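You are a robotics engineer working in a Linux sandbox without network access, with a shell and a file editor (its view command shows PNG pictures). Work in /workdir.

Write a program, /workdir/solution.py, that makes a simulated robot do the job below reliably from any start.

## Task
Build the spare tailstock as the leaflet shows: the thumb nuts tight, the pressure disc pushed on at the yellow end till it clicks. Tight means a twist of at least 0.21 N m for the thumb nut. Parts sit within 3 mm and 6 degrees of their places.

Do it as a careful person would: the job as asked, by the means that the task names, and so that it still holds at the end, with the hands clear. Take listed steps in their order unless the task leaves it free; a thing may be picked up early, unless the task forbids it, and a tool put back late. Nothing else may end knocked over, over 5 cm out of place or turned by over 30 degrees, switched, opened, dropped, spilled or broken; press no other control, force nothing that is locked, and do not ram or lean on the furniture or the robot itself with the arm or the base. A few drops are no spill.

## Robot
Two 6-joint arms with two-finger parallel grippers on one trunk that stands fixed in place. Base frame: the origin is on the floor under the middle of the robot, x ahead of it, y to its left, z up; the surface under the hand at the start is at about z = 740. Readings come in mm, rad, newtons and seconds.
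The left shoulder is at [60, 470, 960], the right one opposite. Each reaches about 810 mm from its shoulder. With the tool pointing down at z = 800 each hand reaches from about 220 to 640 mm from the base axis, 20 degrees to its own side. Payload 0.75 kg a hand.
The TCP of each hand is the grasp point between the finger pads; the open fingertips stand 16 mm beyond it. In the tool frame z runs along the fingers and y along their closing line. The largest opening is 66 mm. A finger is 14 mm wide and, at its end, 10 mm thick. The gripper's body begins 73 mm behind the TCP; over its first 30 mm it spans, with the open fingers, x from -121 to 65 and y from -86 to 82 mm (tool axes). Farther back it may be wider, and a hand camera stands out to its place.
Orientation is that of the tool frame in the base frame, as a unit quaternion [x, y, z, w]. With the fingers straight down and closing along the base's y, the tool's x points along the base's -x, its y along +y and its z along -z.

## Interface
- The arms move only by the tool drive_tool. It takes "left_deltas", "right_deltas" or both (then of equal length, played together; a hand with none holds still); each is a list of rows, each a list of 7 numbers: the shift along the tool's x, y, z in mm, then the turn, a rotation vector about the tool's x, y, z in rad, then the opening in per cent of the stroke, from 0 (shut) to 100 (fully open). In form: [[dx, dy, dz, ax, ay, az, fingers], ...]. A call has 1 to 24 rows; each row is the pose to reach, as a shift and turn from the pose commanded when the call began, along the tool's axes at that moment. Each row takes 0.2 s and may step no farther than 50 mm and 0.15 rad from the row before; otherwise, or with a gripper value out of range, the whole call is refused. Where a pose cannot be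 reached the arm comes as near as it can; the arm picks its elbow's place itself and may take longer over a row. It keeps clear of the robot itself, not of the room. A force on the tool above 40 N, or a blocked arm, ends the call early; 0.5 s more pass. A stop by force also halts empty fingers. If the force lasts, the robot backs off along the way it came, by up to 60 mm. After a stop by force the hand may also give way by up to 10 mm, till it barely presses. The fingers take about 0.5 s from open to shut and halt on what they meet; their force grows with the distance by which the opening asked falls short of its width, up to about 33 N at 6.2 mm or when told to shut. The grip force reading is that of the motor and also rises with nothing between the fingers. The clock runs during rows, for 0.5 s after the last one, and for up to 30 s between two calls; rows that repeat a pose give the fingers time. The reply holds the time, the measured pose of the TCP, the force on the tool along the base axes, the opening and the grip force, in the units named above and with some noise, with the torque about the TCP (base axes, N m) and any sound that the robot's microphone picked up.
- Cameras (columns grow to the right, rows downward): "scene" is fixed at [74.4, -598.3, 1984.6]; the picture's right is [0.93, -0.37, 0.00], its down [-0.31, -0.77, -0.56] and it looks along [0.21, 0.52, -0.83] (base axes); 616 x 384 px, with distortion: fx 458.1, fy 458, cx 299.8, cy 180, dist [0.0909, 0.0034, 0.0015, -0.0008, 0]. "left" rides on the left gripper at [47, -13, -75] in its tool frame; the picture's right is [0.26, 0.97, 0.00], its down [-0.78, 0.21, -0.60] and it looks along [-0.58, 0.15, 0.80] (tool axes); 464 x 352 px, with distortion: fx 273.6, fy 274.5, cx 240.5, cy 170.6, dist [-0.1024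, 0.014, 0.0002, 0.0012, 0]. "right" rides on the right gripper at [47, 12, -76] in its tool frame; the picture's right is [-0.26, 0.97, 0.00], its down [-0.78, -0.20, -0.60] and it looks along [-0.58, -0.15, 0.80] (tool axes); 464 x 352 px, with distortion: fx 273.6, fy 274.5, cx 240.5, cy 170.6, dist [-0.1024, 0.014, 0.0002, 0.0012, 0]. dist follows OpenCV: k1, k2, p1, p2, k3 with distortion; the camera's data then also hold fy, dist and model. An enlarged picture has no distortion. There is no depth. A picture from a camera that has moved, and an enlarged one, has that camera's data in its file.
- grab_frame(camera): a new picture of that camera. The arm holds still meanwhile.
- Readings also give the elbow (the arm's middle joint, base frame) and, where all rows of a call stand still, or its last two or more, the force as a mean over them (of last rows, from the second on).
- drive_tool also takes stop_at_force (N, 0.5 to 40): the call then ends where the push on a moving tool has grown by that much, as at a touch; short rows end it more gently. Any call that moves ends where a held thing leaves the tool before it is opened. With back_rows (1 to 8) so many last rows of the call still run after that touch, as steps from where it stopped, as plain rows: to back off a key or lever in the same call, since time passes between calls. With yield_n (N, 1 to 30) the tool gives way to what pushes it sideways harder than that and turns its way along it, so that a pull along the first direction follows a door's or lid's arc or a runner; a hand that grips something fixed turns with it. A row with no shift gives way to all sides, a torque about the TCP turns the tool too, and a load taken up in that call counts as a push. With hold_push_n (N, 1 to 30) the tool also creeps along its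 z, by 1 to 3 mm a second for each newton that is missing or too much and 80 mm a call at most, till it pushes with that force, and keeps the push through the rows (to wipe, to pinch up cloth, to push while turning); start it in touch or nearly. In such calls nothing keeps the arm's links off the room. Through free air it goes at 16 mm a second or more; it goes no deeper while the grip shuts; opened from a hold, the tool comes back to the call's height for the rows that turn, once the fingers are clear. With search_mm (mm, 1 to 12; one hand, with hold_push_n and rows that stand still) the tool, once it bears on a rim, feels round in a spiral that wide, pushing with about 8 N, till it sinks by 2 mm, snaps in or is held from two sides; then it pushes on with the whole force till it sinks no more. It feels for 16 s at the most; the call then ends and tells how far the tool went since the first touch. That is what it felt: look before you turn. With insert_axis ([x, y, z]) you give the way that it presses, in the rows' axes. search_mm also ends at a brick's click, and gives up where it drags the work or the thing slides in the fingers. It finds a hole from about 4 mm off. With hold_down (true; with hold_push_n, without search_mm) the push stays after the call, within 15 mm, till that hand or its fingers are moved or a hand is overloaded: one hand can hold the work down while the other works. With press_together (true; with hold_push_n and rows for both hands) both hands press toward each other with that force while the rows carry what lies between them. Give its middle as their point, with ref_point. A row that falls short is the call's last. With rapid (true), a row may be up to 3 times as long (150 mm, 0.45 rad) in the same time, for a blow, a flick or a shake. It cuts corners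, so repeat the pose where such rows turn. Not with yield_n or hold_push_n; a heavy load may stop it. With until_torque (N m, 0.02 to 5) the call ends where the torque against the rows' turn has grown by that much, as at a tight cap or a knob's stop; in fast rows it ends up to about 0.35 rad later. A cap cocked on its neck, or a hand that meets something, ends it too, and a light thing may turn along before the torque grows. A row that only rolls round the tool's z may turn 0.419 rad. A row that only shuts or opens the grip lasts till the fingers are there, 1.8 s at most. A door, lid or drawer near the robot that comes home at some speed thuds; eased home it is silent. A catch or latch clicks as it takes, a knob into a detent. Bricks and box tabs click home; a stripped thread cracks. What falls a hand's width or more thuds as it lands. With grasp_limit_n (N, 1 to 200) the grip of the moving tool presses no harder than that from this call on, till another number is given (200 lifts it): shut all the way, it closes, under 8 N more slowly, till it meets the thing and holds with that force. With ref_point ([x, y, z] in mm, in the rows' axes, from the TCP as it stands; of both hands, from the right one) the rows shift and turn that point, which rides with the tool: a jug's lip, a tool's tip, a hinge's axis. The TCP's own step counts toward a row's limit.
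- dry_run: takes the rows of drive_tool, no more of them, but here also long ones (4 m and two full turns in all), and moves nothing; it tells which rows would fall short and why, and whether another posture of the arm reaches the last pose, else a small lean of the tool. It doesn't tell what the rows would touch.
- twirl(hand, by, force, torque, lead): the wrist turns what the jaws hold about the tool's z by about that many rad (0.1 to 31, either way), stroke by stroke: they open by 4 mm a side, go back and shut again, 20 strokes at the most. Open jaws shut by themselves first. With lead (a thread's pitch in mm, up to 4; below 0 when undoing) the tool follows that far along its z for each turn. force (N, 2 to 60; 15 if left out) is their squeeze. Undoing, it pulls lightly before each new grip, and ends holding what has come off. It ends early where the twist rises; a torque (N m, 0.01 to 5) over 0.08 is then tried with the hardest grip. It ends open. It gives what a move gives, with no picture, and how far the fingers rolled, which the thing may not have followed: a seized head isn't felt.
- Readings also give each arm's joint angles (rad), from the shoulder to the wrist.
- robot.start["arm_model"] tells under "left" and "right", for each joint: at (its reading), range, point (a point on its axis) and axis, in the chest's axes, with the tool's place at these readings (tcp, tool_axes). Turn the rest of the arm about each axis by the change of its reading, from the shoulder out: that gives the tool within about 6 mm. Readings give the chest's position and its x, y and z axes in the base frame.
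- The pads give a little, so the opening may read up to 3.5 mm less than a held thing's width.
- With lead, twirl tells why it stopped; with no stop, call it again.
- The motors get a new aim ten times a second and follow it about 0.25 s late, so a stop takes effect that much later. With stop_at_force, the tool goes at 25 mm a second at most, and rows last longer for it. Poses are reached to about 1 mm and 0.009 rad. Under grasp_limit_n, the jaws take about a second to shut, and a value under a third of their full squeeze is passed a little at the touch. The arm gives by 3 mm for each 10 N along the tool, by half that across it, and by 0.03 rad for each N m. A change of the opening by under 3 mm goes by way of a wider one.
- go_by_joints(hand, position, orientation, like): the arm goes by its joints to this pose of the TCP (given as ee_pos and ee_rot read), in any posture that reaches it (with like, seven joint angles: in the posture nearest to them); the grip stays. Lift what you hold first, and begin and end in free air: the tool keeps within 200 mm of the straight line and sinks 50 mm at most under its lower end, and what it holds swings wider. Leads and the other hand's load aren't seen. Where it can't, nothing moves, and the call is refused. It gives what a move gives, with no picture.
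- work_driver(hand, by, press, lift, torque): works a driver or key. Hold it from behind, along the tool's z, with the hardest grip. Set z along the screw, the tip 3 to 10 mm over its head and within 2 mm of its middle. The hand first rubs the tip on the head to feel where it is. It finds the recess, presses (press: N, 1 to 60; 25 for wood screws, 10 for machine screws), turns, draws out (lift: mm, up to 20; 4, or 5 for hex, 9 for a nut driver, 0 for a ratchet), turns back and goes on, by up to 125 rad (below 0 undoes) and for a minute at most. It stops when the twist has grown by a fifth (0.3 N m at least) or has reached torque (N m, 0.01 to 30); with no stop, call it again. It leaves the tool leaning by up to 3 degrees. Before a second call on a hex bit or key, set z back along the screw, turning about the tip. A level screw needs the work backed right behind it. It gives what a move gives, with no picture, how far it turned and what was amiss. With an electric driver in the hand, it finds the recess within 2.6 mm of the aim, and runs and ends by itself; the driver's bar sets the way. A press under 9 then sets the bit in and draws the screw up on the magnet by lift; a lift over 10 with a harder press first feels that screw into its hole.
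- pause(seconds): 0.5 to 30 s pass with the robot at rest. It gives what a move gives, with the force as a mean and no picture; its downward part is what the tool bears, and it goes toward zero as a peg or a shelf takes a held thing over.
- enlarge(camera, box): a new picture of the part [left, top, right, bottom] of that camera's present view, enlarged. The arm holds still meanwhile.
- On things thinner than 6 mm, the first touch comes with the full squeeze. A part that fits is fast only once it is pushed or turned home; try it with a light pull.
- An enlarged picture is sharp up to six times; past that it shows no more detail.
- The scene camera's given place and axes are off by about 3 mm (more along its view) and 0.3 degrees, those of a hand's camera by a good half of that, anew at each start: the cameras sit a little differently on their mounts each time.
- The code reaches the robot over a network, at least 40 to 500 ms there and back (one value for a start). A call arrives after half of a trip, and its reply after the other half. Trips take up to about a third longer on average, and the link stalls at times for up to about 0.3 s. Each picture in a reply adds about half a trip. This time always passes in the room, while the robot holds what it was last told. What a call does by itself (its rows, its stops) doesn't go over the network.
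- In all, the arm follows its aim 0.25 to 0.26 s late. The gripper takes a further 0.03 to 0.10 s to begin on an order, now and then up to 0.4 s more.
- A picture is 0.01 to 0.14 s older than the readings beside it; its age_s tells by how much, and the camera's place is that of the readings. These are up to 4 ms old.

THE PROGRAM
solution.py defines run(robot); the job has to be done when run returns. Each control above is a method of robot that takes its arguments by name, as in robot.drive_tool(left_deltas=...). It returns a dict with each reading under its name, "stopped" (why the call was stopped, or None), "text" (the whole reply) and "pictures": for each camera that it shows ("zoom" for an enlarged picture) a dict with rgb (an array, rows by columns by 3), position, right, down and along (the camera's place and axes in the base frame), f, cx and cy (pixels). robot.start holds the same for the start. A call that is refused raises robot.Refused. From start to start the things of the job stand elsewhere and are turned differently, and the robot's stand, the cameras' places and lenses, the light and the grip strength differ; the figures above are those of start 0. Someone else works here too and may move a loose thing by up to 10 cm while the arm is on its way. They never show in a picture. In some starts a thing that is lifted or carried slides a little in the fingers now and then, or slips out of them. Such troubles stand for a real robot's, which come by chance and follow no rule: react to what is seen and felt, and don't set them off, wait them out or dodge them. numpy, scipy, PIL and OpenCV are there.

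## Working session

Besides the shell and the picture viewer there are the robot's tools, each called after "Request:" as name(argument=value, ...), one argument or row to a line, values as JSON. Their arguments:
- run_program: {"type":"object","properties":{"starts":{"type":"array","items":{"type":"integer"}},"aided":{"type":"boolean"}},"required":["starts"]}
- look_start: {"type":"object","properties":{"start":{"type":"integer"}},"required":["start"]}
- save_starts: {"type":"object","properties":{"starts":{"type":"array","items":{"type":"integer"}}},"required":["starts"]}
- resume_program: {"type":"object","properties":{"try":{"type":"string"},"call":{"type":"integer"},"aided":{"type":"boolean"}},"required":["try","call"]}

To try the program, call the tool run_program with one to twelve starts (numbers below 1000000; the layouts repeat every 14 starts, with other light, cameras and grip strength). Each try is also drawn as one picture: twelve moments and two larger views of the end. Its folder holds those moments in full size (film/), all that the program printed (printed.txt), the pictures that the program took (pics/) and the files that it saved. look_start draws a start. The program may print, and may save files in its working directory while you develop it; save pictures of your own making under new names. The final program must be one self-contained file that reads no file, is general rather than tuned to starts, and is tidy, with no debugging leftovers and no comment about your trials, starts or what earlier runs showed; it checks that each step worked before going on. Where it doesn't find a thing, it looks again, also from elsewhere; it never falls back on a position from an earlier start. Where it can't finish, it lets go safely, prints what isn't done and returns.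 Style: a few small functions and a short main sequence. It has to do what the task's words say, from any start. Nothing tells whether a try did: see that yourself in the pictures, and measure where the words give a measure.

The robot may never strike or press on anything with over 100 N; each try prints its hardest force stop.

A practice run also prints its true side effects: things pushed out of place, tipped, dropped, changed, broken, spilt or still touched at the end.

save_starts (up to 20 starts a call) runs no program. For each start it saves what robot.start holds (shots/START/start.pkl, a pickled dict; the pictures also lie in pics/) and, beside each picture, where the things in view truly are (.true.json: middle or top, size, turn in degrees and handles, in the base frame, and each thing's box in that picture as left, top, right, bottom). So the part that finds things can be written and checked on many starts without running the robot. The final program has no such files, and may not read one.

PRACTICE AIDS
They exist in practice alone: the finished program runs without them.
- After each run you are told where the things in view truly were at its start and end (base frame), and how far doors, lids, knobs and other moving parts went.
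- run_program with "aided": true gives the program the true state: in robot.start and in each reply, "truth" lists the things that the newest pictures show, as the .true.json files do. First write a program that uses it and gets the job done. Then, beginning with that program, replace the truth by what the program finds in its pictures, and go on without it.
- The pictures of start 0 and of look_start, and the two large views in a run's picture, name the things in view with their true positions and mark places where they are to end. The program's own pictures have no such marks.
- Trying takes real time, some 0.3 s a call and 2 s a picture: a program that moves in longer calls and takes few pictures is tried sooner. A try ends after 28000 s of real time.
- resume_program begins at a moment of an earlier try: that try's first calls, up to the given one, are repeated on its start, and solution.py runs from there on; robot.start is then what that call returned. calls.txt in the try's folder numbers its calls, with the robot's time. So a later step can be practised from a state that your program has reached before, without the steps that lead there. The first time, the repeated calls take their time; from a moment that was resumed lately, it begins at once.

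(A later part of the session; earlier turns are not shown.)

```bash
cd /workdir; ls; ls runs; cat build.sh; wc -l src/*; cat src/a_geom.py src/b_parts.py
```

```text
build.sh
crop.py
dev_arm.py
dev_armx.py
dev_fit.py
dev_kin.py
dev_models.py
exp.py
explib.py
lib.py
lsheet.py
ortho.py
pics
plot.py
runs
sheet.py
shots
solution.py
src
start0
t1.py
t10.py
t11.py
t12.py
t13.py
t2.py
t3.py
t4.py
t5.py
t6.py
t7.py
t8.py
t9.py
tmp
001_start0
003_start4
004_start3
005_start3
006_start0
006_start1
006_start2
006_start3
006_start4
006_start5
006_start6
007_start10
007_start11
007_start12
007_start13
007_start7
007_start8
007_start9
008_start24
009_start12
010_start8
011_start0
#!/bin/bash
# dev build: library only
cd /workdir; cat src/[a-z]_*.py > lib.py
  130 src/a_geom.py
  112 src/b_parts.py
  263 src/c_sight.py
  505 total
from itertools import product
from types import SimpleNamespace

import cv2
import numpy as np
from scipy.spatial import ConvexHull
from scipy.spatial.transform import Rotation

# ------------------------------------------------------------------ poses and solids

X, Y, Z = np.eye(3)


def pose(shift=(0, 0, 0), turn=(0, 0, 0)):
    """A 4 x 4 pose from a shift (mm) and a rotation vector (rad)."""
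    T = np.eye(4)
    T[:3, :3] = cv2.Rodrigues(np.array(turn, float))[0]
    T[:3, 3] = shift
    return T


def turned(axis, angle):
    return pose(turn=np.multiply(axis, angle))


def shifted(T, shift):
    return pose(shift) @ T


def inv(T):
    out = np.eye(4)
    out[:3, :3] = T[:3, :3].T
    out[:3, 3] = -T[:3, :3].T @ T[:3, 3]
    return out


def apply(T, points):
    return np.asarray(points) @ T[:3, :3].T + T[:3, 3]


def twist(T):
    """Shift and rotation vector of a pose, as six numbers."""
    return np.r_[T[:3, 3], Rotation.from_matrix(T[:3, :3]).as_rotvec()]


def norm(v, axis=-1):
    return np.linalg.norm(v, axis=axis)


def unit(v):
    return v / np.maximum(np.linalg.norm(v, axis=-1, keepdims=True), 1e-9)


def box(xs, ys, zs):
    return np.array([(x, y, z) for x in xs for y in ys for z in zs], float)


def prism(outline, ys):
    """A convex outline of (x, z) points, drawn out along y."""
    return np.array([(x, y, z) for x, z in outline for y in ys], float)


def lathe(profile, at=(0, 0), sides=24):
    """A convex profile of (radius, height) points, spun round an upright axis."""
    rim = np.exp(2j * np.pi * np.arange(sides) / sides) * 2 / (1 + np.cos(np.pi / sides))
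    return np.array([(at[0] + r * p.real, at[1] + r * p.imag, h) for r, h in profile for p in rim])


def both_sides(points, axis=0):
    return [points, points * (1 - 2 * np.eye(3)[axis])]


class Solid:
    """A union of convex pieces; each piece is given as (points, paint)."""

    def __init__(self, pieces):
        self.pieces = pieces
        self.vertices = np.vstack([points for points, _ in pieces])
        self.paints = np.array([paint for _, paint in pieces])
        planes, edges, normals, base = [], [], [], 0
        for points, _ in pieces:
            hull = ConvexHull(points)
            faces = hull.equations
            planes.append(faces[np.unique(faces.round(4) + 0.0, axis=0, return_index=True)[1]])
            for i, around in enumerate(hull.neighbors):
                for k, j in enumerate(around):
                    if j > i and faces[i, :3] @ faces[j, :3] < 0.99999:
                        edges.append(base + np.delete(hull.simplices[i], k))
                        normals.append(faces[[i, j], :3])
            base += len(points)
        self.planes = np.vstack(planes).astype(np.float32)
        self.owner = np.repeat(np.arange(len(planes)), [len(p) for p in planes])
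        self.starts = np.flatnonzero(np.diff(self.owner, prepend=-1))
        self.edges, self.normals = np.array(edges), np.array(normals)
        self.sharp = np.sum(self.normals[:, 0] * self.normals[:, 1], 1) < 0.88
        self.centre = (self.vertices.min(0) + self.vertices.max(0)) / 2
        self.radius = norm(self.vertices - self.centre).max()

    def cast(self, eye, rays):
        """Distance, face normal and paint where unit rays from the eye first meet the solid."""
        depth, normal, paint = np.full(len(rays), 1e6), np.zeros((len(rays), 3)), np.full(len(rays), -1)
        near = np.flatnonzero(norm(np.cross(rays, self.centre - eye)) < self.radius)
        if len(near):
            slope = self.planes[:, :3] @ rays[near].T.astype(np.float32) + np.float32(1e-12)
            t = -(self.planes[:, :3] @ eye + self.planes[:, 3]).astype(np.float32)[:, None] / slope
            entries = np.where(slope < 0, t, np.float32(-1e9))
            entry = np.maximum.reduceat(entries, self.starts)
            leave = np.minimum.reduceat(np.where(slope < 0, np.float32(1e9), t), self.starts)
            entry[(entry > leave) | (entry < 0)] = 1e6
            piece = entry.argmin(0)
            depth[near] = entry.min(0)
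            normal[near] = self.planes[np.where(self.owner[:, None] == piece, entries, -2e9).argmax(0), :3]
            paint[near] = self.paints[piece]
        return depth, normal, np.where(depth < 1e6, paint, -1)

    def outline(self, eye, step):
        """Points along the creases and contours that face the eye, as (edge's ends, share of the way)."""
        a, b = self.vertices[self.edges[:, 0]], self.vertices[self.edges[:, 1]]
        front = np.einsum('ijk,ik->ij', self.normals, eye - a) > 0
        shown = np.flatnonzero((front[:, 0] != front[:, 1]) | (self.sharp & front.any(1)))
        ends = np.cumsum(norm(np.cross(b[shown] - a[shown], unit(a[shown] - eye))))
        along = np.arange(step / 2, ends[-1], step)
        which = np.searchsorted(ends, along)
        lengths = np.diff(ends, prepend=0)[which]
        return self.edges[shown[which]], (1 - (ends[which] - along) / lengths)[:, None]

    def clearance(self, points):
        """Roughly how far each point lies outside the solid."""
        heights = self.planes[:, :3] @ points.T.astype(np.float32) + self.planes[:, 3:]
        return np.maximum.reduceat(heights, self.starts).min(0)


# ------------------------------------------------------------------ the things on the bench

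TABLE = 740.0
GREEN, GOLD, WOOD, DARK, STEEL, BORE, SHINY, UNSURE, NOTHING = *range(8), -1
STUDS = [(x, y) for y in (50, -50) for x in (45, -45)]
PLATE_TOP, STUD_TOP, AXIS = 15.3, 81.7, 52.3


def painted(paint, *pieces):
    return [(points, paint) for points in pieces]


def plate_pieces():
    studs = [lathe([(3.9, 5), (3.9, STUD_TOP - 0.9), (3, STUD_TOP)], at, 12) for at in STUDS]
    bolts = [lathe([(6.3, 5), (6.3, 21)], (x, 86.7), 12) for x in (-62, 62)]
    return (painted(STEEL, box((-79.8, 79.8), (-87.6, 100), (0, PLATE_TOP))) + painted(SHINY, *studs, *bolts)
            + painted(GOLD, box((-79.8, 79.8), (-103.8, -87.6), (0, PLATE_TOP))))


def stud_holes(top):
    return painted(DARK, *both_sides(lathe([(4.9, top - 2), (4.9, top + 0.02)], (45, 0), 16)))


def block_pieces():
    foot = prism([(-70, 0), (70, 0), (70, 11.2), (60, 15.5), (-60, 15.5), (-70, 11.2)], (-14, 14))
    tower = prism([(18.3, 5), (60, 5), (60, 15.5), (58, 42), (20.1, 42), (18.3, 39.4)], (-14, 14))
    return painted(GREEN, foot, box((-19, 19), (-14, 14), (5, 19.7)), *both_sides(tower)) + stud_holes(42)


def shell_pieces():
    bore = [(10.65 * np.cos(a), 20.8 - 10.65 * np.sin(a)) for a in np.linspace(0, np.pi, 9)]
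    bed = [prism([p, q, (p[0], 3.7), (q[0], 3.7)], (-18.6, 18.6)) for p, q in zip(bore, bore[1:])]
    cheek = prism([(10.65, 0), (19.15, 0), (23, 3.85), (23, 20.8), (10.65, 20.8)], (14.7, 18.6))
    flange = [*both_sides(cheek), box((-11, 11), (14.7, 18.6), (0, 5))]
    wall = box((10.65, 17.15), (-15, 15), (3.7, 20.8))
    return painted(GOLD, *bed, *both_sides(wall), *flange, *[p * [1, -1, 1] for p in flange])


def cap_pieces():
    ear = box((18, 58), (-14, 14), (0, 13.7))
    haunch = prism([(18, 11), (30, 11), (30, 13.7), (22.5, 23.6), (18, 13.6)], (-14, 14))
    arch = [(22.5, 12.6), (22.5, 23.6), (15, 26.7), (7.5, 29), (0, 29.6)]
    crown = prism(arch + [(-x, z) for x, z in arch[:-1]], (-14, 14))
    nipple = [lathe([(r, 25), (r, top)], sides=12) for r, top in ((3.45, 32.3), (2.3, 37.4))]
    return painted(GREEN, *both_sides(ear), *both_sides(haunch), crown) + painted(SHINY, *nipple) + stud_holes(13.7)


def nut_pieces():
    return (painted(STEEL, lathe([(8.4, 0), (8.4, 20)]), lathe([(13.6, 15), (13.6, 27)]))
            + painted(BORE, lathe([(5.1, -0.02), (5.1, 27.02)], sides=16)))


def spindle_pieces():
    collars = [lathe([(14, z - 4), (15, z - 3), (15, z + 3), (14, z + 4)]) for z in (-10.5, 41.5)]
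    shaft = [lathe([(5.5, -92), (7, -90), (7, -70)]), lathe([(10, -76), (10, 92)])]
    return painted(DARK, *collars) + painted(SHINY, *shaft)


def disc_pieces():
    rim = lathe([(27, -11.5), (28, -10.5), (28, -0.5), (27, 0.5)], sides=32)
    return (painted(DARK, rim, lathe([(17, -3), (17, 17.5)], sides=32))
            + painted(STEEL, lathe([(15, -9), (15, -13.5), (11.2, -17.5)]))
            + painted(BORE, lathe([(8.7, 15), (8.7, 17.52)], sides=16)))


def stand_pieces():
    saddles = [box((-20, 20), (y - 5, y + 5), (2, 23)) for y in (-11, 119)]
    posts = [p for y in (-11, 119) for p in both_sides(box((11, 19), (y - 5, y + 5), (2, 31)))]
    chocks = both_sides(box((20, 26), (-135, -109), (2, 17)))
    return painted(WOOD, box((-30, 30), (-150, 150), (0, 9)), *saddles, *posts, *chocks,
                   box((-14, 14), (-113, -103), (2, 20)))


def board_pieces():
    pegs = [lathe([(3, 2), (3, 17)], (0, y), 8) for y in (-75, -25, 25, 75)]
    return painted(WOOD, box((-25, 25), (-100, 100), (0, 9))) + painted(UNSURE, *pegs)


class Kind(Solid):
    """A sort of thing: its shape, and how it may lie, as (tilt, span of distinct headings, height of the support)."""

    def __init__(self, name, pieces, count, lies):
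        super().__init__(pieces)
        self.name, self.count, self.lies = name, count, []
        for tilt, span, support in lies:
            T = pose(turn=tilt) @ pose(-self.centre)
            self.lies.append((shifted(T, Z * (TABLE + support - apply(T, self.vertices)[:, 2].min())), span))


HALF, FULL = np.pi, 2 * np.pi
UPRIGHT, FLIPPED, ON_SIDE, ON_END = 0 * X, HALF * X, -HALF / 2 * X, HALF / 2 * Y
PLATE = Kind('plate', plate_pieces(), 1, [(UPRIGHT, FULL, 0)])
STAND = Kind('spindle rest', stand_pieces(), 1, [(UPRIGHT, FULL, 0)])
BOARD = Kind('nut board', board_pieces(), 1, [(UPRIGHT, HALF, 0)])
BLOCK = Kind('block', block_pieces(), 2, [(UPRIGHT, HALF, 0), (ON_SIDE, FULL, 0), (FLIPPED, HALF, 0)])
CAP = Kind('cap', cap_pieces(), 2, [(UPRIGHT, HALF, 0), (ON_SIDE, FULL, 0)])
SHELL = Kind('shell', shell_pieces(), 4,
             [(UPRIGHT, HALF, 0), (FLIPPED, HALF, 0), (ON_SIDE, FULL, 0), (ON_END, FULL, 0)])
NUT = Kind('nut', nut_pieces(), 4, [(UPRIGHT, 0, 0), (FLIPPED, 0, 0), (ON_SIDE, FULL, 0)])
SPINDLE = Kind('spindle', spindle_pieces(), 1, [(ON_SIDE, FULL, 0)])
DISC = Kind('disc', disc_pieces(), 1, [(ON_SIDE, FULL, 0), (UPRIGHT, 0, 0), (FLIPPED, 0, 0)])

# The hand, in the tool's frame; a finger as it stands when shut.
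TIP = np.array([3.5, 0, 15.6])
FINGER = Solid(painted(DARK, np.vstack([box((-1.3, 8.4), (0, 2.4), [TIP[2]]), box((-15.8, 16.6), (3.9, 20), [-25])])))
KNUCKLE = Solid(painted(UNSURE, np.vstack([box((-16.5, 17.5), (3, 21), [-24]), box((-26, 31), (4, 28), (-43, -57)),
                                           box((-21, 22), (5, 28), [-72])])))
PALM = Solid(painted(UNSURE, box((-22, 22), (-84, 84), (-102, -70)), box((-40, 24), (-25, 25), (-205, -100)),
                     box((20, 66), (-27, 27), (-92, -66)),
                     prism([(-40, -135), (-90, -135), (-127, -110), (-113, -86), (-40, -100)], (-24, 24))))
```

```bash
cd /workdir; cat src/c_sight.py
```

```text
# ------------------------------------------------------------------ what is known, and how well

class Belief:
    """The errors of all joint readings, camera mounts and poses of things, kept by one Kalman filter."""

    def __init__(self, slots=30):
        self.mean, self.cov = np.zeros(6 * slots), np.zeros((6 * slots, 6 * slots))
        self.free = [slice(6 * i, 6 * i + 6) for i in range(slots)]

    def renew(self, slot, spread, keep=0.0):
        """Forget the six errors in this slot, all but the given share."""
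        self.mean[slot] *= keep
        self.cov[slot] *= keep
        self.cov[:, slot] *= keep
        self.cov[slot, slot] += np.diag(np.square(spread)) * (1 - keep ** 2)


def loose(shift, turn):
    return np.repeat([shift, turn], 3)


def flat(shift, turn, height=0.1):
    return np.array([shift, shift, height, 0.001, 0.001, turn])


class Body:
    """A thing or a camera that stands in the room or rides on a parent, at a pose that is not known exactly."""

    def __init__(self, belief, kind=None):
        self.belief, self.kind, self.slot = belief, kind, belief.free.pop()
        self.local = self.parent = None

    def put(self, local, spread, parent=None):
        self.local, self.parent = local, parent
        self.pivot = apply(local, self.kind.centre) if self.kind else local[:3, 3]
        self.belief.renew(self.slot, spread)
        return self

    @property
    def base(self):
        return self.parent.pose if self.parent else np.eye(4)

    @property
    def pose(self):
        error = self.belief.mean[self.slot]
        return self.base @ pose(self.pivot + error[:3], error[3:]) @ shifted(self.local, -self.pivot)

    @property
    def centre(self):
        return apply(self.pose, self.kind.centre)

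    def motion(self, about):
        """How each error of the belief shifts and turns this body at the given point."""
        out = self.parent.motion(about) if self.parent else np.zeros((6, len(self.belief.mean)))
        base = self.base
        axes = base[:3, :3]
        out[:3, self.slot] = np.c_[axes, np.cross(axes.T, about - apply(base, self.pivot)).T]
        out[3:, self.slot] = np.c_[0 * axes, axes]
        return out


# ------------------------------------------------------------------ pictures

TRUST = np.array([1, 1, 0.7, 1, 1, 1, 0.3, 0, 1])
TINTED = np.eye(9, 4)
RANDOM = np.random.default_rng(0)


def frame_of(picture):
    u, _, v = np.linalg.svd(np.c_[picture['right'], picture['down'], picture['along']])
    T = pose(picture['position'])
    T[:3, :3] = u @ v
    return T


def lens_of(picture):
    return np.array([[picture['f'], 0, picture['cx'] - 0.5],
                     [0, picture.get('fy', picture['f']), picture['cy'] - 0.5], [0, 0, 1]])


def project(lens, points):
    pixels = points @ lens.T
    return pixels[..., :2] / np.maximum(pixels[..., 2:], 1e-3)


def on_level(frame, lens, pixels, height):
    """Where the rays of these pixels meet a level plane."""
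    rays = np.c_[pixels, np.ones(len(pixels))] @ (frame[:3, :3] @ np.linalg.inv(lens)).T
    return frame[:3, 3] + rays * (height - frame[2, 3]) / np.minimum(rays[:, 2:], -1e-3)


def bench_colour(picture):
    """The commonest colour where this camera looks at the bench."""
    rgb = cv2.blur(np.float32(picture['rgb']), (5, 5))
    rows, columns = np.nonzero(rgb.mean(2) > 60)
    spots = on_level(frame_of(picture), lens_of(picture), np.c_[columns, rows], TABLE)
    colours = rgb[rows, columns][(abs(spots[:, :2] - [450, 0]) < [200, 600]).all(1)]
    hues = np.log(colours[:, ::2] / colours[:, 1:2] + 1e-3)
    tries = hues[::len(hues) // 60 + 1]
    return np.median(colours[max((norm(hues - hue) < 0.03 for hue in tries), key=np.sum)], 0)


def ramp(values, low, high):
    return np.clip((values - low) / (high - low), 0, 1)


class View:
    """One picture, with what is needed to lay the outlines of solids over it."""

    def __init__(self, picture, camera, bench, aim=np.eye(4)):
        self.camera, self.aim, self.lens = camera, aim, lens_of(picture)
        self.rgb = np.uint8(picture['rgb'])
        if 'dist' in picture:
            self.rgb = cv2.undistort(self.rgb, self.lens, np.array(picture['dist'], float))
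        self.size = np.array(self.rgb.shape[1::-1])
        self.image = cv2.GaussianBlur(np.sqrt(np.float32(self.rgb) / 255), (0, 0), 0.6)
        shade = np.log((255 * self.image ** 2 + 10) / np.float32(bench + 10))
        red, green, blue = cv2.split(shade)
        gold = ramp(green - blue, 0.26, 0.38) * ramp(red - green, 0.02, 0.08)
        self.tints = cv2.merge([ramp(green - red, 0.07, 0.19), gold, ramp(red - green, 0.06, 0.13) * (1 - gold),
                                ramp(green, 0, -1.3)])
        self.grey, self.light, self.fields = ramp(blue - red, 0.08, 0.16) * (1 - self.tints[..., GREEN]), green, []

    @property
    def frame(self):
        return self.camera.pose @ self.aim

    def pixels(self, points):
        return project(self.lens, apply(inv(self.frame), points))

    def field(self, level):
        """Gradients of the tints and the run of all edges, blurred by 2 ** level pixels."""
        if not self.fields:
            across, down = (cv2.Sobel(self.image, -1, *order) / 8 for order in ((1, 0), (0, 1)))
            run = np.dstack([(across ** 2 - down ** 2).sum(2), 2 * (across * down).sum(2)])
            run *= 0.4 / (norm(run)[..., None] + 0.025 ** 2)
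            slopes = [cv2.Sobel(self.tints, -1, *order) / 8 for order in ((1, 0), (0, 1))]
            self.fields = [cv2.GaussianBlur(np.dstack([*slopes, run]), (0, 0), 0.8)]
            self.fields.append(cv2.GaussianBlur(self.fields[0], (0, 0), 1.6) * 2)
        while len(self.fields) <= level:
            self.fields.append(cv2.GaussianBlur(self.fields[-1], (0, 0), 3)[::2, ::2] * 2)
        return self.fields[level], 2 ** max(level - 1, 0)

    def edges(self, solid, placed, others, about, step=4):
        """The visible edges of a placed solid: their pixels, normals, paints and flow under a small motion."""
        frame = self.frame
        T = inv(frame) @ placed
        eye = inv(T)[:3, 3]
        ends, share = solid.outline(eye, step * max(norm(eye - solid.centre), 80) / self.lens[0, 0])
        a, b = apply(T, solid.vertices[ends[:, 0]]), apply(T, solid.vertices[ends[:, 1]])
        points = a + (b - a) * share
        pixel = project(self.lens, points)
        inside = (points[:, 2] > 10) & (pixel > 3).all(1) & (pixel < self.size - 4).all(1)
        points, pixel, side = points[inside], pixel[inside], unit(np.cross(points, b - a)[inside])
        rays = unit(np.vstack([points + 0.08 * side, points - 0.08 * side])) @ frame[:3, :3].T
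        depth, normal, paint = first_hits(frame[:3, 3], rays, [(solid, placed), *others])
        depth, normal, paint = depth.reshape(2, -1) - norm(points), normal.reshape(2, -1, 3), paint.reshape(2, -1)
        differ = (abs(depth[0] - depth[1]) > 2) | (np.sum(normal[0] * normal[1], 1) < 0.88) | (paint[0] != paint[1])
        weight = TRUST[paint].min(0)
        shown = differ & (depth.max(0) > -0.6) & (abs(depth.min(0)) < 4) & (weight > 0)
        points, pixel = points[shown], pixel[shown]
        slope = (self.lens[:2] - pixel[:, :, None] * Z) / points[:, 2, None, None] @ frame[:3, :3].T
        lever = apply(frame, points) - about
        return SimpleNamespace(pixel=pixel, normal=unit(side[shown, :2]), paint=paint.T[shown], weight=weight[shown],
                               flow=np.dstack([slope, np.cross(lever[:, None], slope)]),
                               scale=self.lens[0, 0] / points[:, 2])

    def peaks(self, edges, reach):
        """Along each edge's normal: where the picture has edges, and how well their colours suit."""
        steps = np.arange(-reach - 2, reach + 2.1, 0.5)
        spots = np.float32(edges.pixel[:, None] + steps[:, None] * edges.normal[:, None])
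        along = np.float32(edges.normal[:, None, ::-1] * [1.2, -1.2])
        image = sum(cv2.remap(self.image, spots + k * along, None, cv2.INTER_CUBIC, None, cv2.BORDER_REPLICATE)
                    for k in (-1, 0, 1)) / 3
        slope = norm(image[:, 4:-2] - image[:, 2:-4])
        before, here, after = slope[:, :-2], slope[:, 1:-1], slope[:, 2:]
        peak = (here > before) & (here >= after)
        place = steps[4:-4] + peak * 0.25 * (after - before) / np.maximum(2 * here - after - before, 1e-6)
        tints = cv2.remap(self.tints, spots, None, cv2.INTER_LINEAR, None, cv2.BORDER_REPLICATE)
        ahead, behind = TINTED[edges.paint[:, 0]][:, None], TINTED[edges.paint[:, 1]][:, None]
        change = np.sum((tints[:, 8:] - tints[:, :-8]) * (ahead - behind), 2)
        same = np.sum(np.minimum(tints[:, 8:], tints[:, :-8]) * ahead, 2)
        plain = 1 - np.minimum(tints[:, 8:], tints[:, :-8])[..., :3].max(2)
        suits = np.where((ahead != behind).any(2), ramp(change, 0, 0.3), np.where(ahead.any(2), ramp(same, 0, 0.5), plain))
        return place, peak * suits * here ** 2 / (here ** 2 + 0.03 ** 2)

    def search(self, edges, spread, draws=400):
        """The small motion within this spread that lays the edges best over the picture, and its merit."""
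        some = slice(None, None, len(edges.pixel) // 120 + 1)
        pixel, normal, paint, weight = edges.pixel[some], edges.normal[some], edges.paint[some], edges.weight[some]
        change = TINTED[paint[:, 0]] - TINTED[paint[:, 1]]
        run = np.c_[normal[:, 0] ** 2 - normal[:, 1] ** 2, 2 * normal.prod(1)] * np.where(change.any(1), 0.3, 1)[:, None]
        wish = np.float32(np.c_[change * normal[:, :1], change * normal[:, 1:], run] * (weight / weight.sum())[:, None])
        root = np.linalg.cholesky(spread)
        flow = edges.flow[some].reshape(-1, 6) @ root
        _, sweep, turn = np.linalg.svd(flow / len(pixel) ** 0.5, full_matrices=False)
        root, flow = root @ turn.T, np.float32(flow @ turn.T)
        top = int(np.clip(np.log2(sweep[0] / 3), 0, 3))
        tries = RANDOM.normal(size=(draws, 6)) * 1.2
        for level in (top, *range(top, -1, -1), 0):
            field, shrink = self.field(level)
            spots = np.int32((np.float32(tries) @ flow.T + np.float32(pixel.ravel())) / shrink + 0.5)
            index = spots[:, 1::2].clip(0, len(field) - 1) * field.shape[1] + spots[:, ::2].clip(0, field.shape[1] - 1)
            merit = 2.5 * field.reshape(-1, 10).take(index, 0).reshape(len(tries), -1) @ wish.ravel()
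            order = np.argsort(np.sum(tries ** 2, 1) / 100 - merit)
            best = tries[order[:draws // 16]]
            stir = RANDOM.normal(size=(7 * len(best), 6)) * np.minimum(0.5, 0.6 * 2 ** level / (sweep + 1e-6))
            tries = np.vstack([best, np.repeat(best, 7, 0) + stir])
        return root @ best[0], merit[order[0]]


def first_hits(eye, rays, solids):
    depth, normal, paint = np.full(len(rays), 1e6), np.zeros((len(rays), 3)), np.full(len(rays), NOTHING)
    for solid, T in solids:
        near, facing, colour = solid.cast(apply(inv(T), eye), rays @ T[:3, :3])
        nearer = near < depth
        depth[nearer], normal[nearer], paint[nearer] = near[nearer], facing[nearer] @ T[:3, :3].T, colour[nearer]
    return depth, normal, paint


def nearest_edges(place, strength, shift, blur):
    pull = strength * np.exp(-0.5 * ((place - shift[:, None]) / blur) ** 2)
    total = pull.sum(1)
    return (pull * place).sum(1) / (total + 1e-9), total / (total + 0.15)


def fit(view, body, others, enough=0.45, outline=None):
    """Lay a body over the picture and, if enough of its edges agree, learn from it. Gives the share that agrees."""
    belief = body.belief
    before, about = belief.mean.copy(), body.centre
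    outline = outline or (lambda: view.edges(body.kind, body.pose, others(), about))
    link = body.motion(about) - view.camera.motion(about)
    spread = link @ belief.cov @ link.T + np.diag(loose(0.1, 0.0015) ** 2)
    gain = belief.cov @ link.T
    moved = np.zeros(6)
    for blurs in (None, (2.5, 2, 1.5, 1.2), (1.2, 1, 0.8, 0.8)):
        edges = outline()
        if edges.weight.sum() < 8:
            belief.mean = before
            return None
        if blurs is None:
            if np.einsum('nij,jk,nik', edges.flow, spread, edges.flow) / len(edges.flow) > 2 ** 2:
                moved = view.search(edges, spread, 800)[0]
        else:
            rows = np.einsum('ni,nij->nj', edges.normal, edges.flow)
            peaks, step = view.peaks(edges, int(3 * blurs[0] + 1)), np.zeros(6)
            for blur in blurs:
                shift, agree = nearest_edges(*peaks, rows @ step, blur)
                weight = agree * edges.weight
                weight *= min(0.5, 30 / (weight.sum() + 1e-9)) / (0.4 ** 2 + (0.2 * edges.scale) ** 2)
                told = (rows.T * weight) @ rows
                step = np.linalg.solve(np.eye(6) + spread @ told, spread @ rows.T @ (weight * shift) - moved)
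            moved = moved + step
        belief.mean = before + gain @ np.linalg.solve(spread, moved)
    share = np.average(agree, weights=edges.weight)
    if share >= enough:
        belief.cov -= gain @ told @ np.linalg.solve(np.eye(6) + spread @ told, gain.T)
        belief.cov = (belief.cov + belief.cov.T) / 2
    else:
        belief.mean = before
    return share
```

```bash
cd /workdir; cat dev_arm.py; cat exp.py; cat ortho.py; cat lsheet.py
```

```text
import pickle, time
UPPER, FORE, HAND, KINK = np.hypot(300, 59.55), 300.0, 199.7, np.arctan2(59.55, 300)
LINKS = (((0, 0, 0), Z, 0), ((0, 0, 0), Y, 0), ((59.55, 0, 300), Y, -np.pi / 2), ((200, 0, 0), X, 0), ((100, 0, 0), Y, 0), ((104.7, 0, 0), X, 0))
def chain(S, q):
    T, pts, axes = pose(S), [], []
    for (off, ax, z), a in zip(LINKS, q):
        T = T @ pose(off, ax * (a + z)); pts.append(T[:3, 3]); axes.append(T[:3, :3] @ ax)
    return T @ pose((95, 0, 0), Y * np.pi / 2), np.array(pts), np.array(axes)
def jac(S, q):
    T, p, a = chain(S, q); return np.c_[np.cross(a, T[:3, 3] - p), a].T
def ik(S, T):
    w = T[:3, 3] - HAND * T[:3, 2] - S
    g = np.arccos(np.clip((w @ w - UPPER**2 - FORE**2) / (2 * UPPER * FORE), -1, 1))
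    a1 = np.arctan2(np.hypot(w[0], w[1]), w[2]) - np.arctan2(FORE * np.sin(g), UPPER + FORE * np.cos(g))
    q1 = np.arctan2(w[1], w[0])
    M = (inv(turned(Z, q1) @ turned(Y, a1 + g - np.pi / 2)) @ T @ turned(Y, -np.pi / 2))
    return np.array([q1, a1 - KINK, g + KINK, np.arctan2(M[1, 0], -M[2, 0]), np.arccos(M[0, 0]), np.arctan2(M[0, 1], M[0, 2])])
DOWN = turned(Y, np.pi)
LOG = []
class JArm:
    def __init__(s, robot, side):
        s.robot, s.side, s.g = robot, side, 100; s.S = np.array([60, 470 if side == 'left' else -470, 960.]); s.r = robot.start
    def q(s):
        q = s.r[s.side + '_joint angles']; m = -1 if s.side == 'left' else 1
        return np.array([m * q[0], q[1], q[3], m * q[4], q[5], m * q[6]])
    def fk(s, q): return chain(s.S, q)[0]
    def rec(s, tag):
        LOG.append(dict(tag=tag, side=s.side, q=s.q(), cmd=ik(s.S, s.cmd), r={k: v for k, v in s.r.items() if k not in ('pictures', 'text', 'truth')}))
    def jump(s, T):
        s.r = s.robot.go_by_joints(hand=s.side, position=T[:3, 3].tolist(), orientation=Rotation.from_matrix(T[:3, :3]).as_quat().tolist()); s.cmd = T; s.rec('jump')
    def play(s, qs, tag='', **kw):
        Ts = [s.fk(q) for q in qs]
        s.r = s.robot.drive_tool(**{s.side + '_deltas': [[*map(float, twist(inv(s.cmd) @ T)), s.g] for T in Ts]}, **kw); s.cmd = Ts[-1]; s.rec(tag)
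        if s.r['stopped']: print('STOP', s.r['stopped'])
    def pause(s, t=.5, tag='pause'): s.r = s.robot.pause(seconds=t); s.rec(tag)
def proj(p, P):
    d = np.asarray(P, float) - p['position']; z = d @ p['along']; x = d @ p['right'] / z; y = d @ p['down'] / z
    if 'dist' in p:
        r2 = x * x + y * y; k = 1 + p['dist'][0] * r2 + p['dist'][1] * r2 * r2; x, y = x * k, y * k
    return np.array([p['cx'] + p['f'] * x, p['cy'] + p['f'] * y])
PICS = []
def shot(robot, A, cam, tag, box=None):
    r = robot.grab_frame(camera=cam) if box is None else robot.enlarge(camera=cam, box=[int(round(b)) for b in box])
    p = dict(list(r['pictures'].values())[0]); p.update(cam=cam, tag=tag, box=box, q=A.q(), side=A.side, w=A.r[A.side + '_gripper_width']); PICS.append(p); return p
def zoom(robot, A, cam, p, c, size, tag):
    H, W = p['rgb'].shape[:2]; u, v = proj(p, c)
    w = np.clip(p['f'] * size / 2 / ((np.array(c) - p['position']) @ p['along']), W / 12, W / 2); h = w * H / W
    u = np.clip(u, w, W - w); v = np.clip(v, h, H - h)
    return shot(robot, A, cam, tag, [max(0, u - w), max(0, v - h), min(W, u + w), min(H, v + h)])
def frame(x, z, p):
    z = unit(z); x = unit(x - (x @ z) * z); T = np.eye(4); T[:3] = np.c_[x, np.cross(z, x), z, p]; return T

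def goq(A, q):
    q0 = ik(A.S, A.cmd); n = 1
    while True:
        qs = [q0 + (q - q0) * k / n for k in range(n + 1)]; Ts = [A.fk(x) for x in qs]
        d = np.array([twist(inv(a) @ b) for a, b in zip(Ts, Ts[1:])])
        if norm(d[:, :3]).max() < 45 and norm(d[:, 3:]).max() < .14: break
        n += 1
    qs = qs[1:] + [q]
    for i in range(0, len(qs), 24): A.play(qs[i:i + 24])
def run(robot):
    try:
        sc = robot.start['pictures']['scene']
        R = JArm(robot, 'right'); R.jump(pose((250, -700, 1000)) @ DOWN)
        A = JArm(robot, 'left'); A.jump(pose((350, 300, 1000)) @ DOWN)
        P = np.array([400, 120, 920.]); v = unit(P - sc['position'])
        z = np.array([.3, -.85, -.4]); z = unit(z - (z @ v) * v)
        for roll in (0, np.pi / 2, np.pi / 4, -np.pi / 2):
            T = frame(-v, z, P) @ turned(Z, roll); q = ik(A.S, T); print(q)
            for g in (100, 43, 0) if roll == 0 else (43,):
                A.g = g; goq(A, q); A.pause(.5)
                c = A.fk(A.q()) @ [0, 0, -70, 1]
                zoom(robot, A, 'scene', sc, c[:3], 420, f'roll{roll:.1f} g{g}')
                c = A.fk(A.q()) @ [0, 0, -30, 1]
                zoom(robot, A, 'scene', sc, c[:3], 150, f'roll{roll:.1f} g{g}')
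        A.g = 100
        disc = np.array([585, 88, 777.])
        for yaw, pitch, d in ((-.6, .5, 190), (-.6, .65, 160), (0, .7, 200), (-1.2, .7, 210)):
            Rt = turned(Z, yaw) @ DOWN @ turned(Y, -pitch)
            ray = unit(np.array([-.28, .06, 1.]))
            T = pose(disc - Rt[:3, :3] @ (ray * d + [47, -13, -75.])) @ Rt
            w = norm(T[:3, 3] - HAND * T[:3, 2] - A.S); print(T[:3, 3], w, ik(A.S, T))
            if w > 595: continue
            goq(A, ik(A.S, T))
            p = shot(robot, A, 'left', 'disc'); zoom(robot, A, 'left', p, disc, 130, 'disc')
        zoom(robot, A, 'scene', sc, disc, 100, 'disc')
    finally:
        pickle.dump(PICS, open('log.pkl', 'wb'))
import pickle,glob,numpy as np,cv2
def proj(p,X):
    d=X-p['position']; z=d@p['along']; x=d@p['right']/z; y=d@p['down']/z
    if 'dist' in p:
        r2=x*x+y*y; k=1+p['dist'][0]*r2+p['dist'][1]*r2*r2; x,y=x*k,y*k
    return p['cx']+p['f']*x,p['cy']+p['f']*y
S=1.7
xs=np.arange(720,190,-S); ys=np.arange(620,-520,-S)
G=np.stack(np.broadcast_arrays(xs[:,None],ys[None,:],752.),-1)
outs=[]
for i in range(14):
    log=pickle.load(open(glob.glob(f'runs/00[67]_start{i}/log.pkl')[0],'rb'))
    out=np.zeros(G.shape,np.uint8)
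    for p in log:
        u,v=proj(p,G); H,W=p['rgb'].shape[:2]
        ok=(u>0)&(u<W-1)&(v>0)&(v<H-1)
        im=cv2.remap(p['rgb'].astype(np.uint8),u.astype('f4'),v.astype('f4'),cv2.INTER_LINEAR)
        out[ok]=im[ok]
    px=lambda x,y:(int((620-y)/S),int((720-x)/S))
    for sg in(1,-1): cv2.circle(out,px(60,470*sg),int(590/S),(255,0,0) if sg>0 else (0,0,255),1)
    for x in range(200,720,100):
        for y in range(-500,620,100): cv2.circle(out,px(x,y),1,(0,0,0),-1)
    cv2.circle(out,px(400,0),4,(0,0,0),1)
    cv2.putText(out,str(i),(5,20),0,.7,(255,255,0),2)
    outs.append(out)
for k,(a,b) in enumerate(((0,8),(8,14))):
    cv2.imwrite(f'tmp/o{k}.png',np.vstack([np.hstack(outs[j:j+2]) for j in range(a,b,2)])[...,::-1])
import sys,pickle
from PIL import Image, ImageDraw
log=pickle.load(open(sys.argv[1],'rb'))
if len(sys.argv)==2:
    print([(i,p['tag'],'z' if p['box'] else '') for i,p in enumerate(log)]); sys.exit()
cols=int(sys.argv[2]); scale=float(sys.argv[3]); idx=eval(sys.argv[4])
ims=[Image.fromarray(log[i]['rgb'].astype('uint8')) for i in idx]
w=int(max(i.width for i in ims)*scale); h=int(max(i.height for i in ims)*scale)
W=Image.new('RGB',(w*cols,h*((len(ims)+cols-1)//cols)))
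for k,(im,i) in enumerate(zip(ims,idx)):
    if scale!=1: im=im.resize((int(im.width*scale),int(im.height*scale)),Image.LANCZOS)
    ImageDraw.Draw(im).text((4,4),f"{i} {log[i]['tag']}",fill=(255,0,0))
    W.paste(im,((k%cols)*w,(k//cols)*h))
W.save('tmp/a.png')
```

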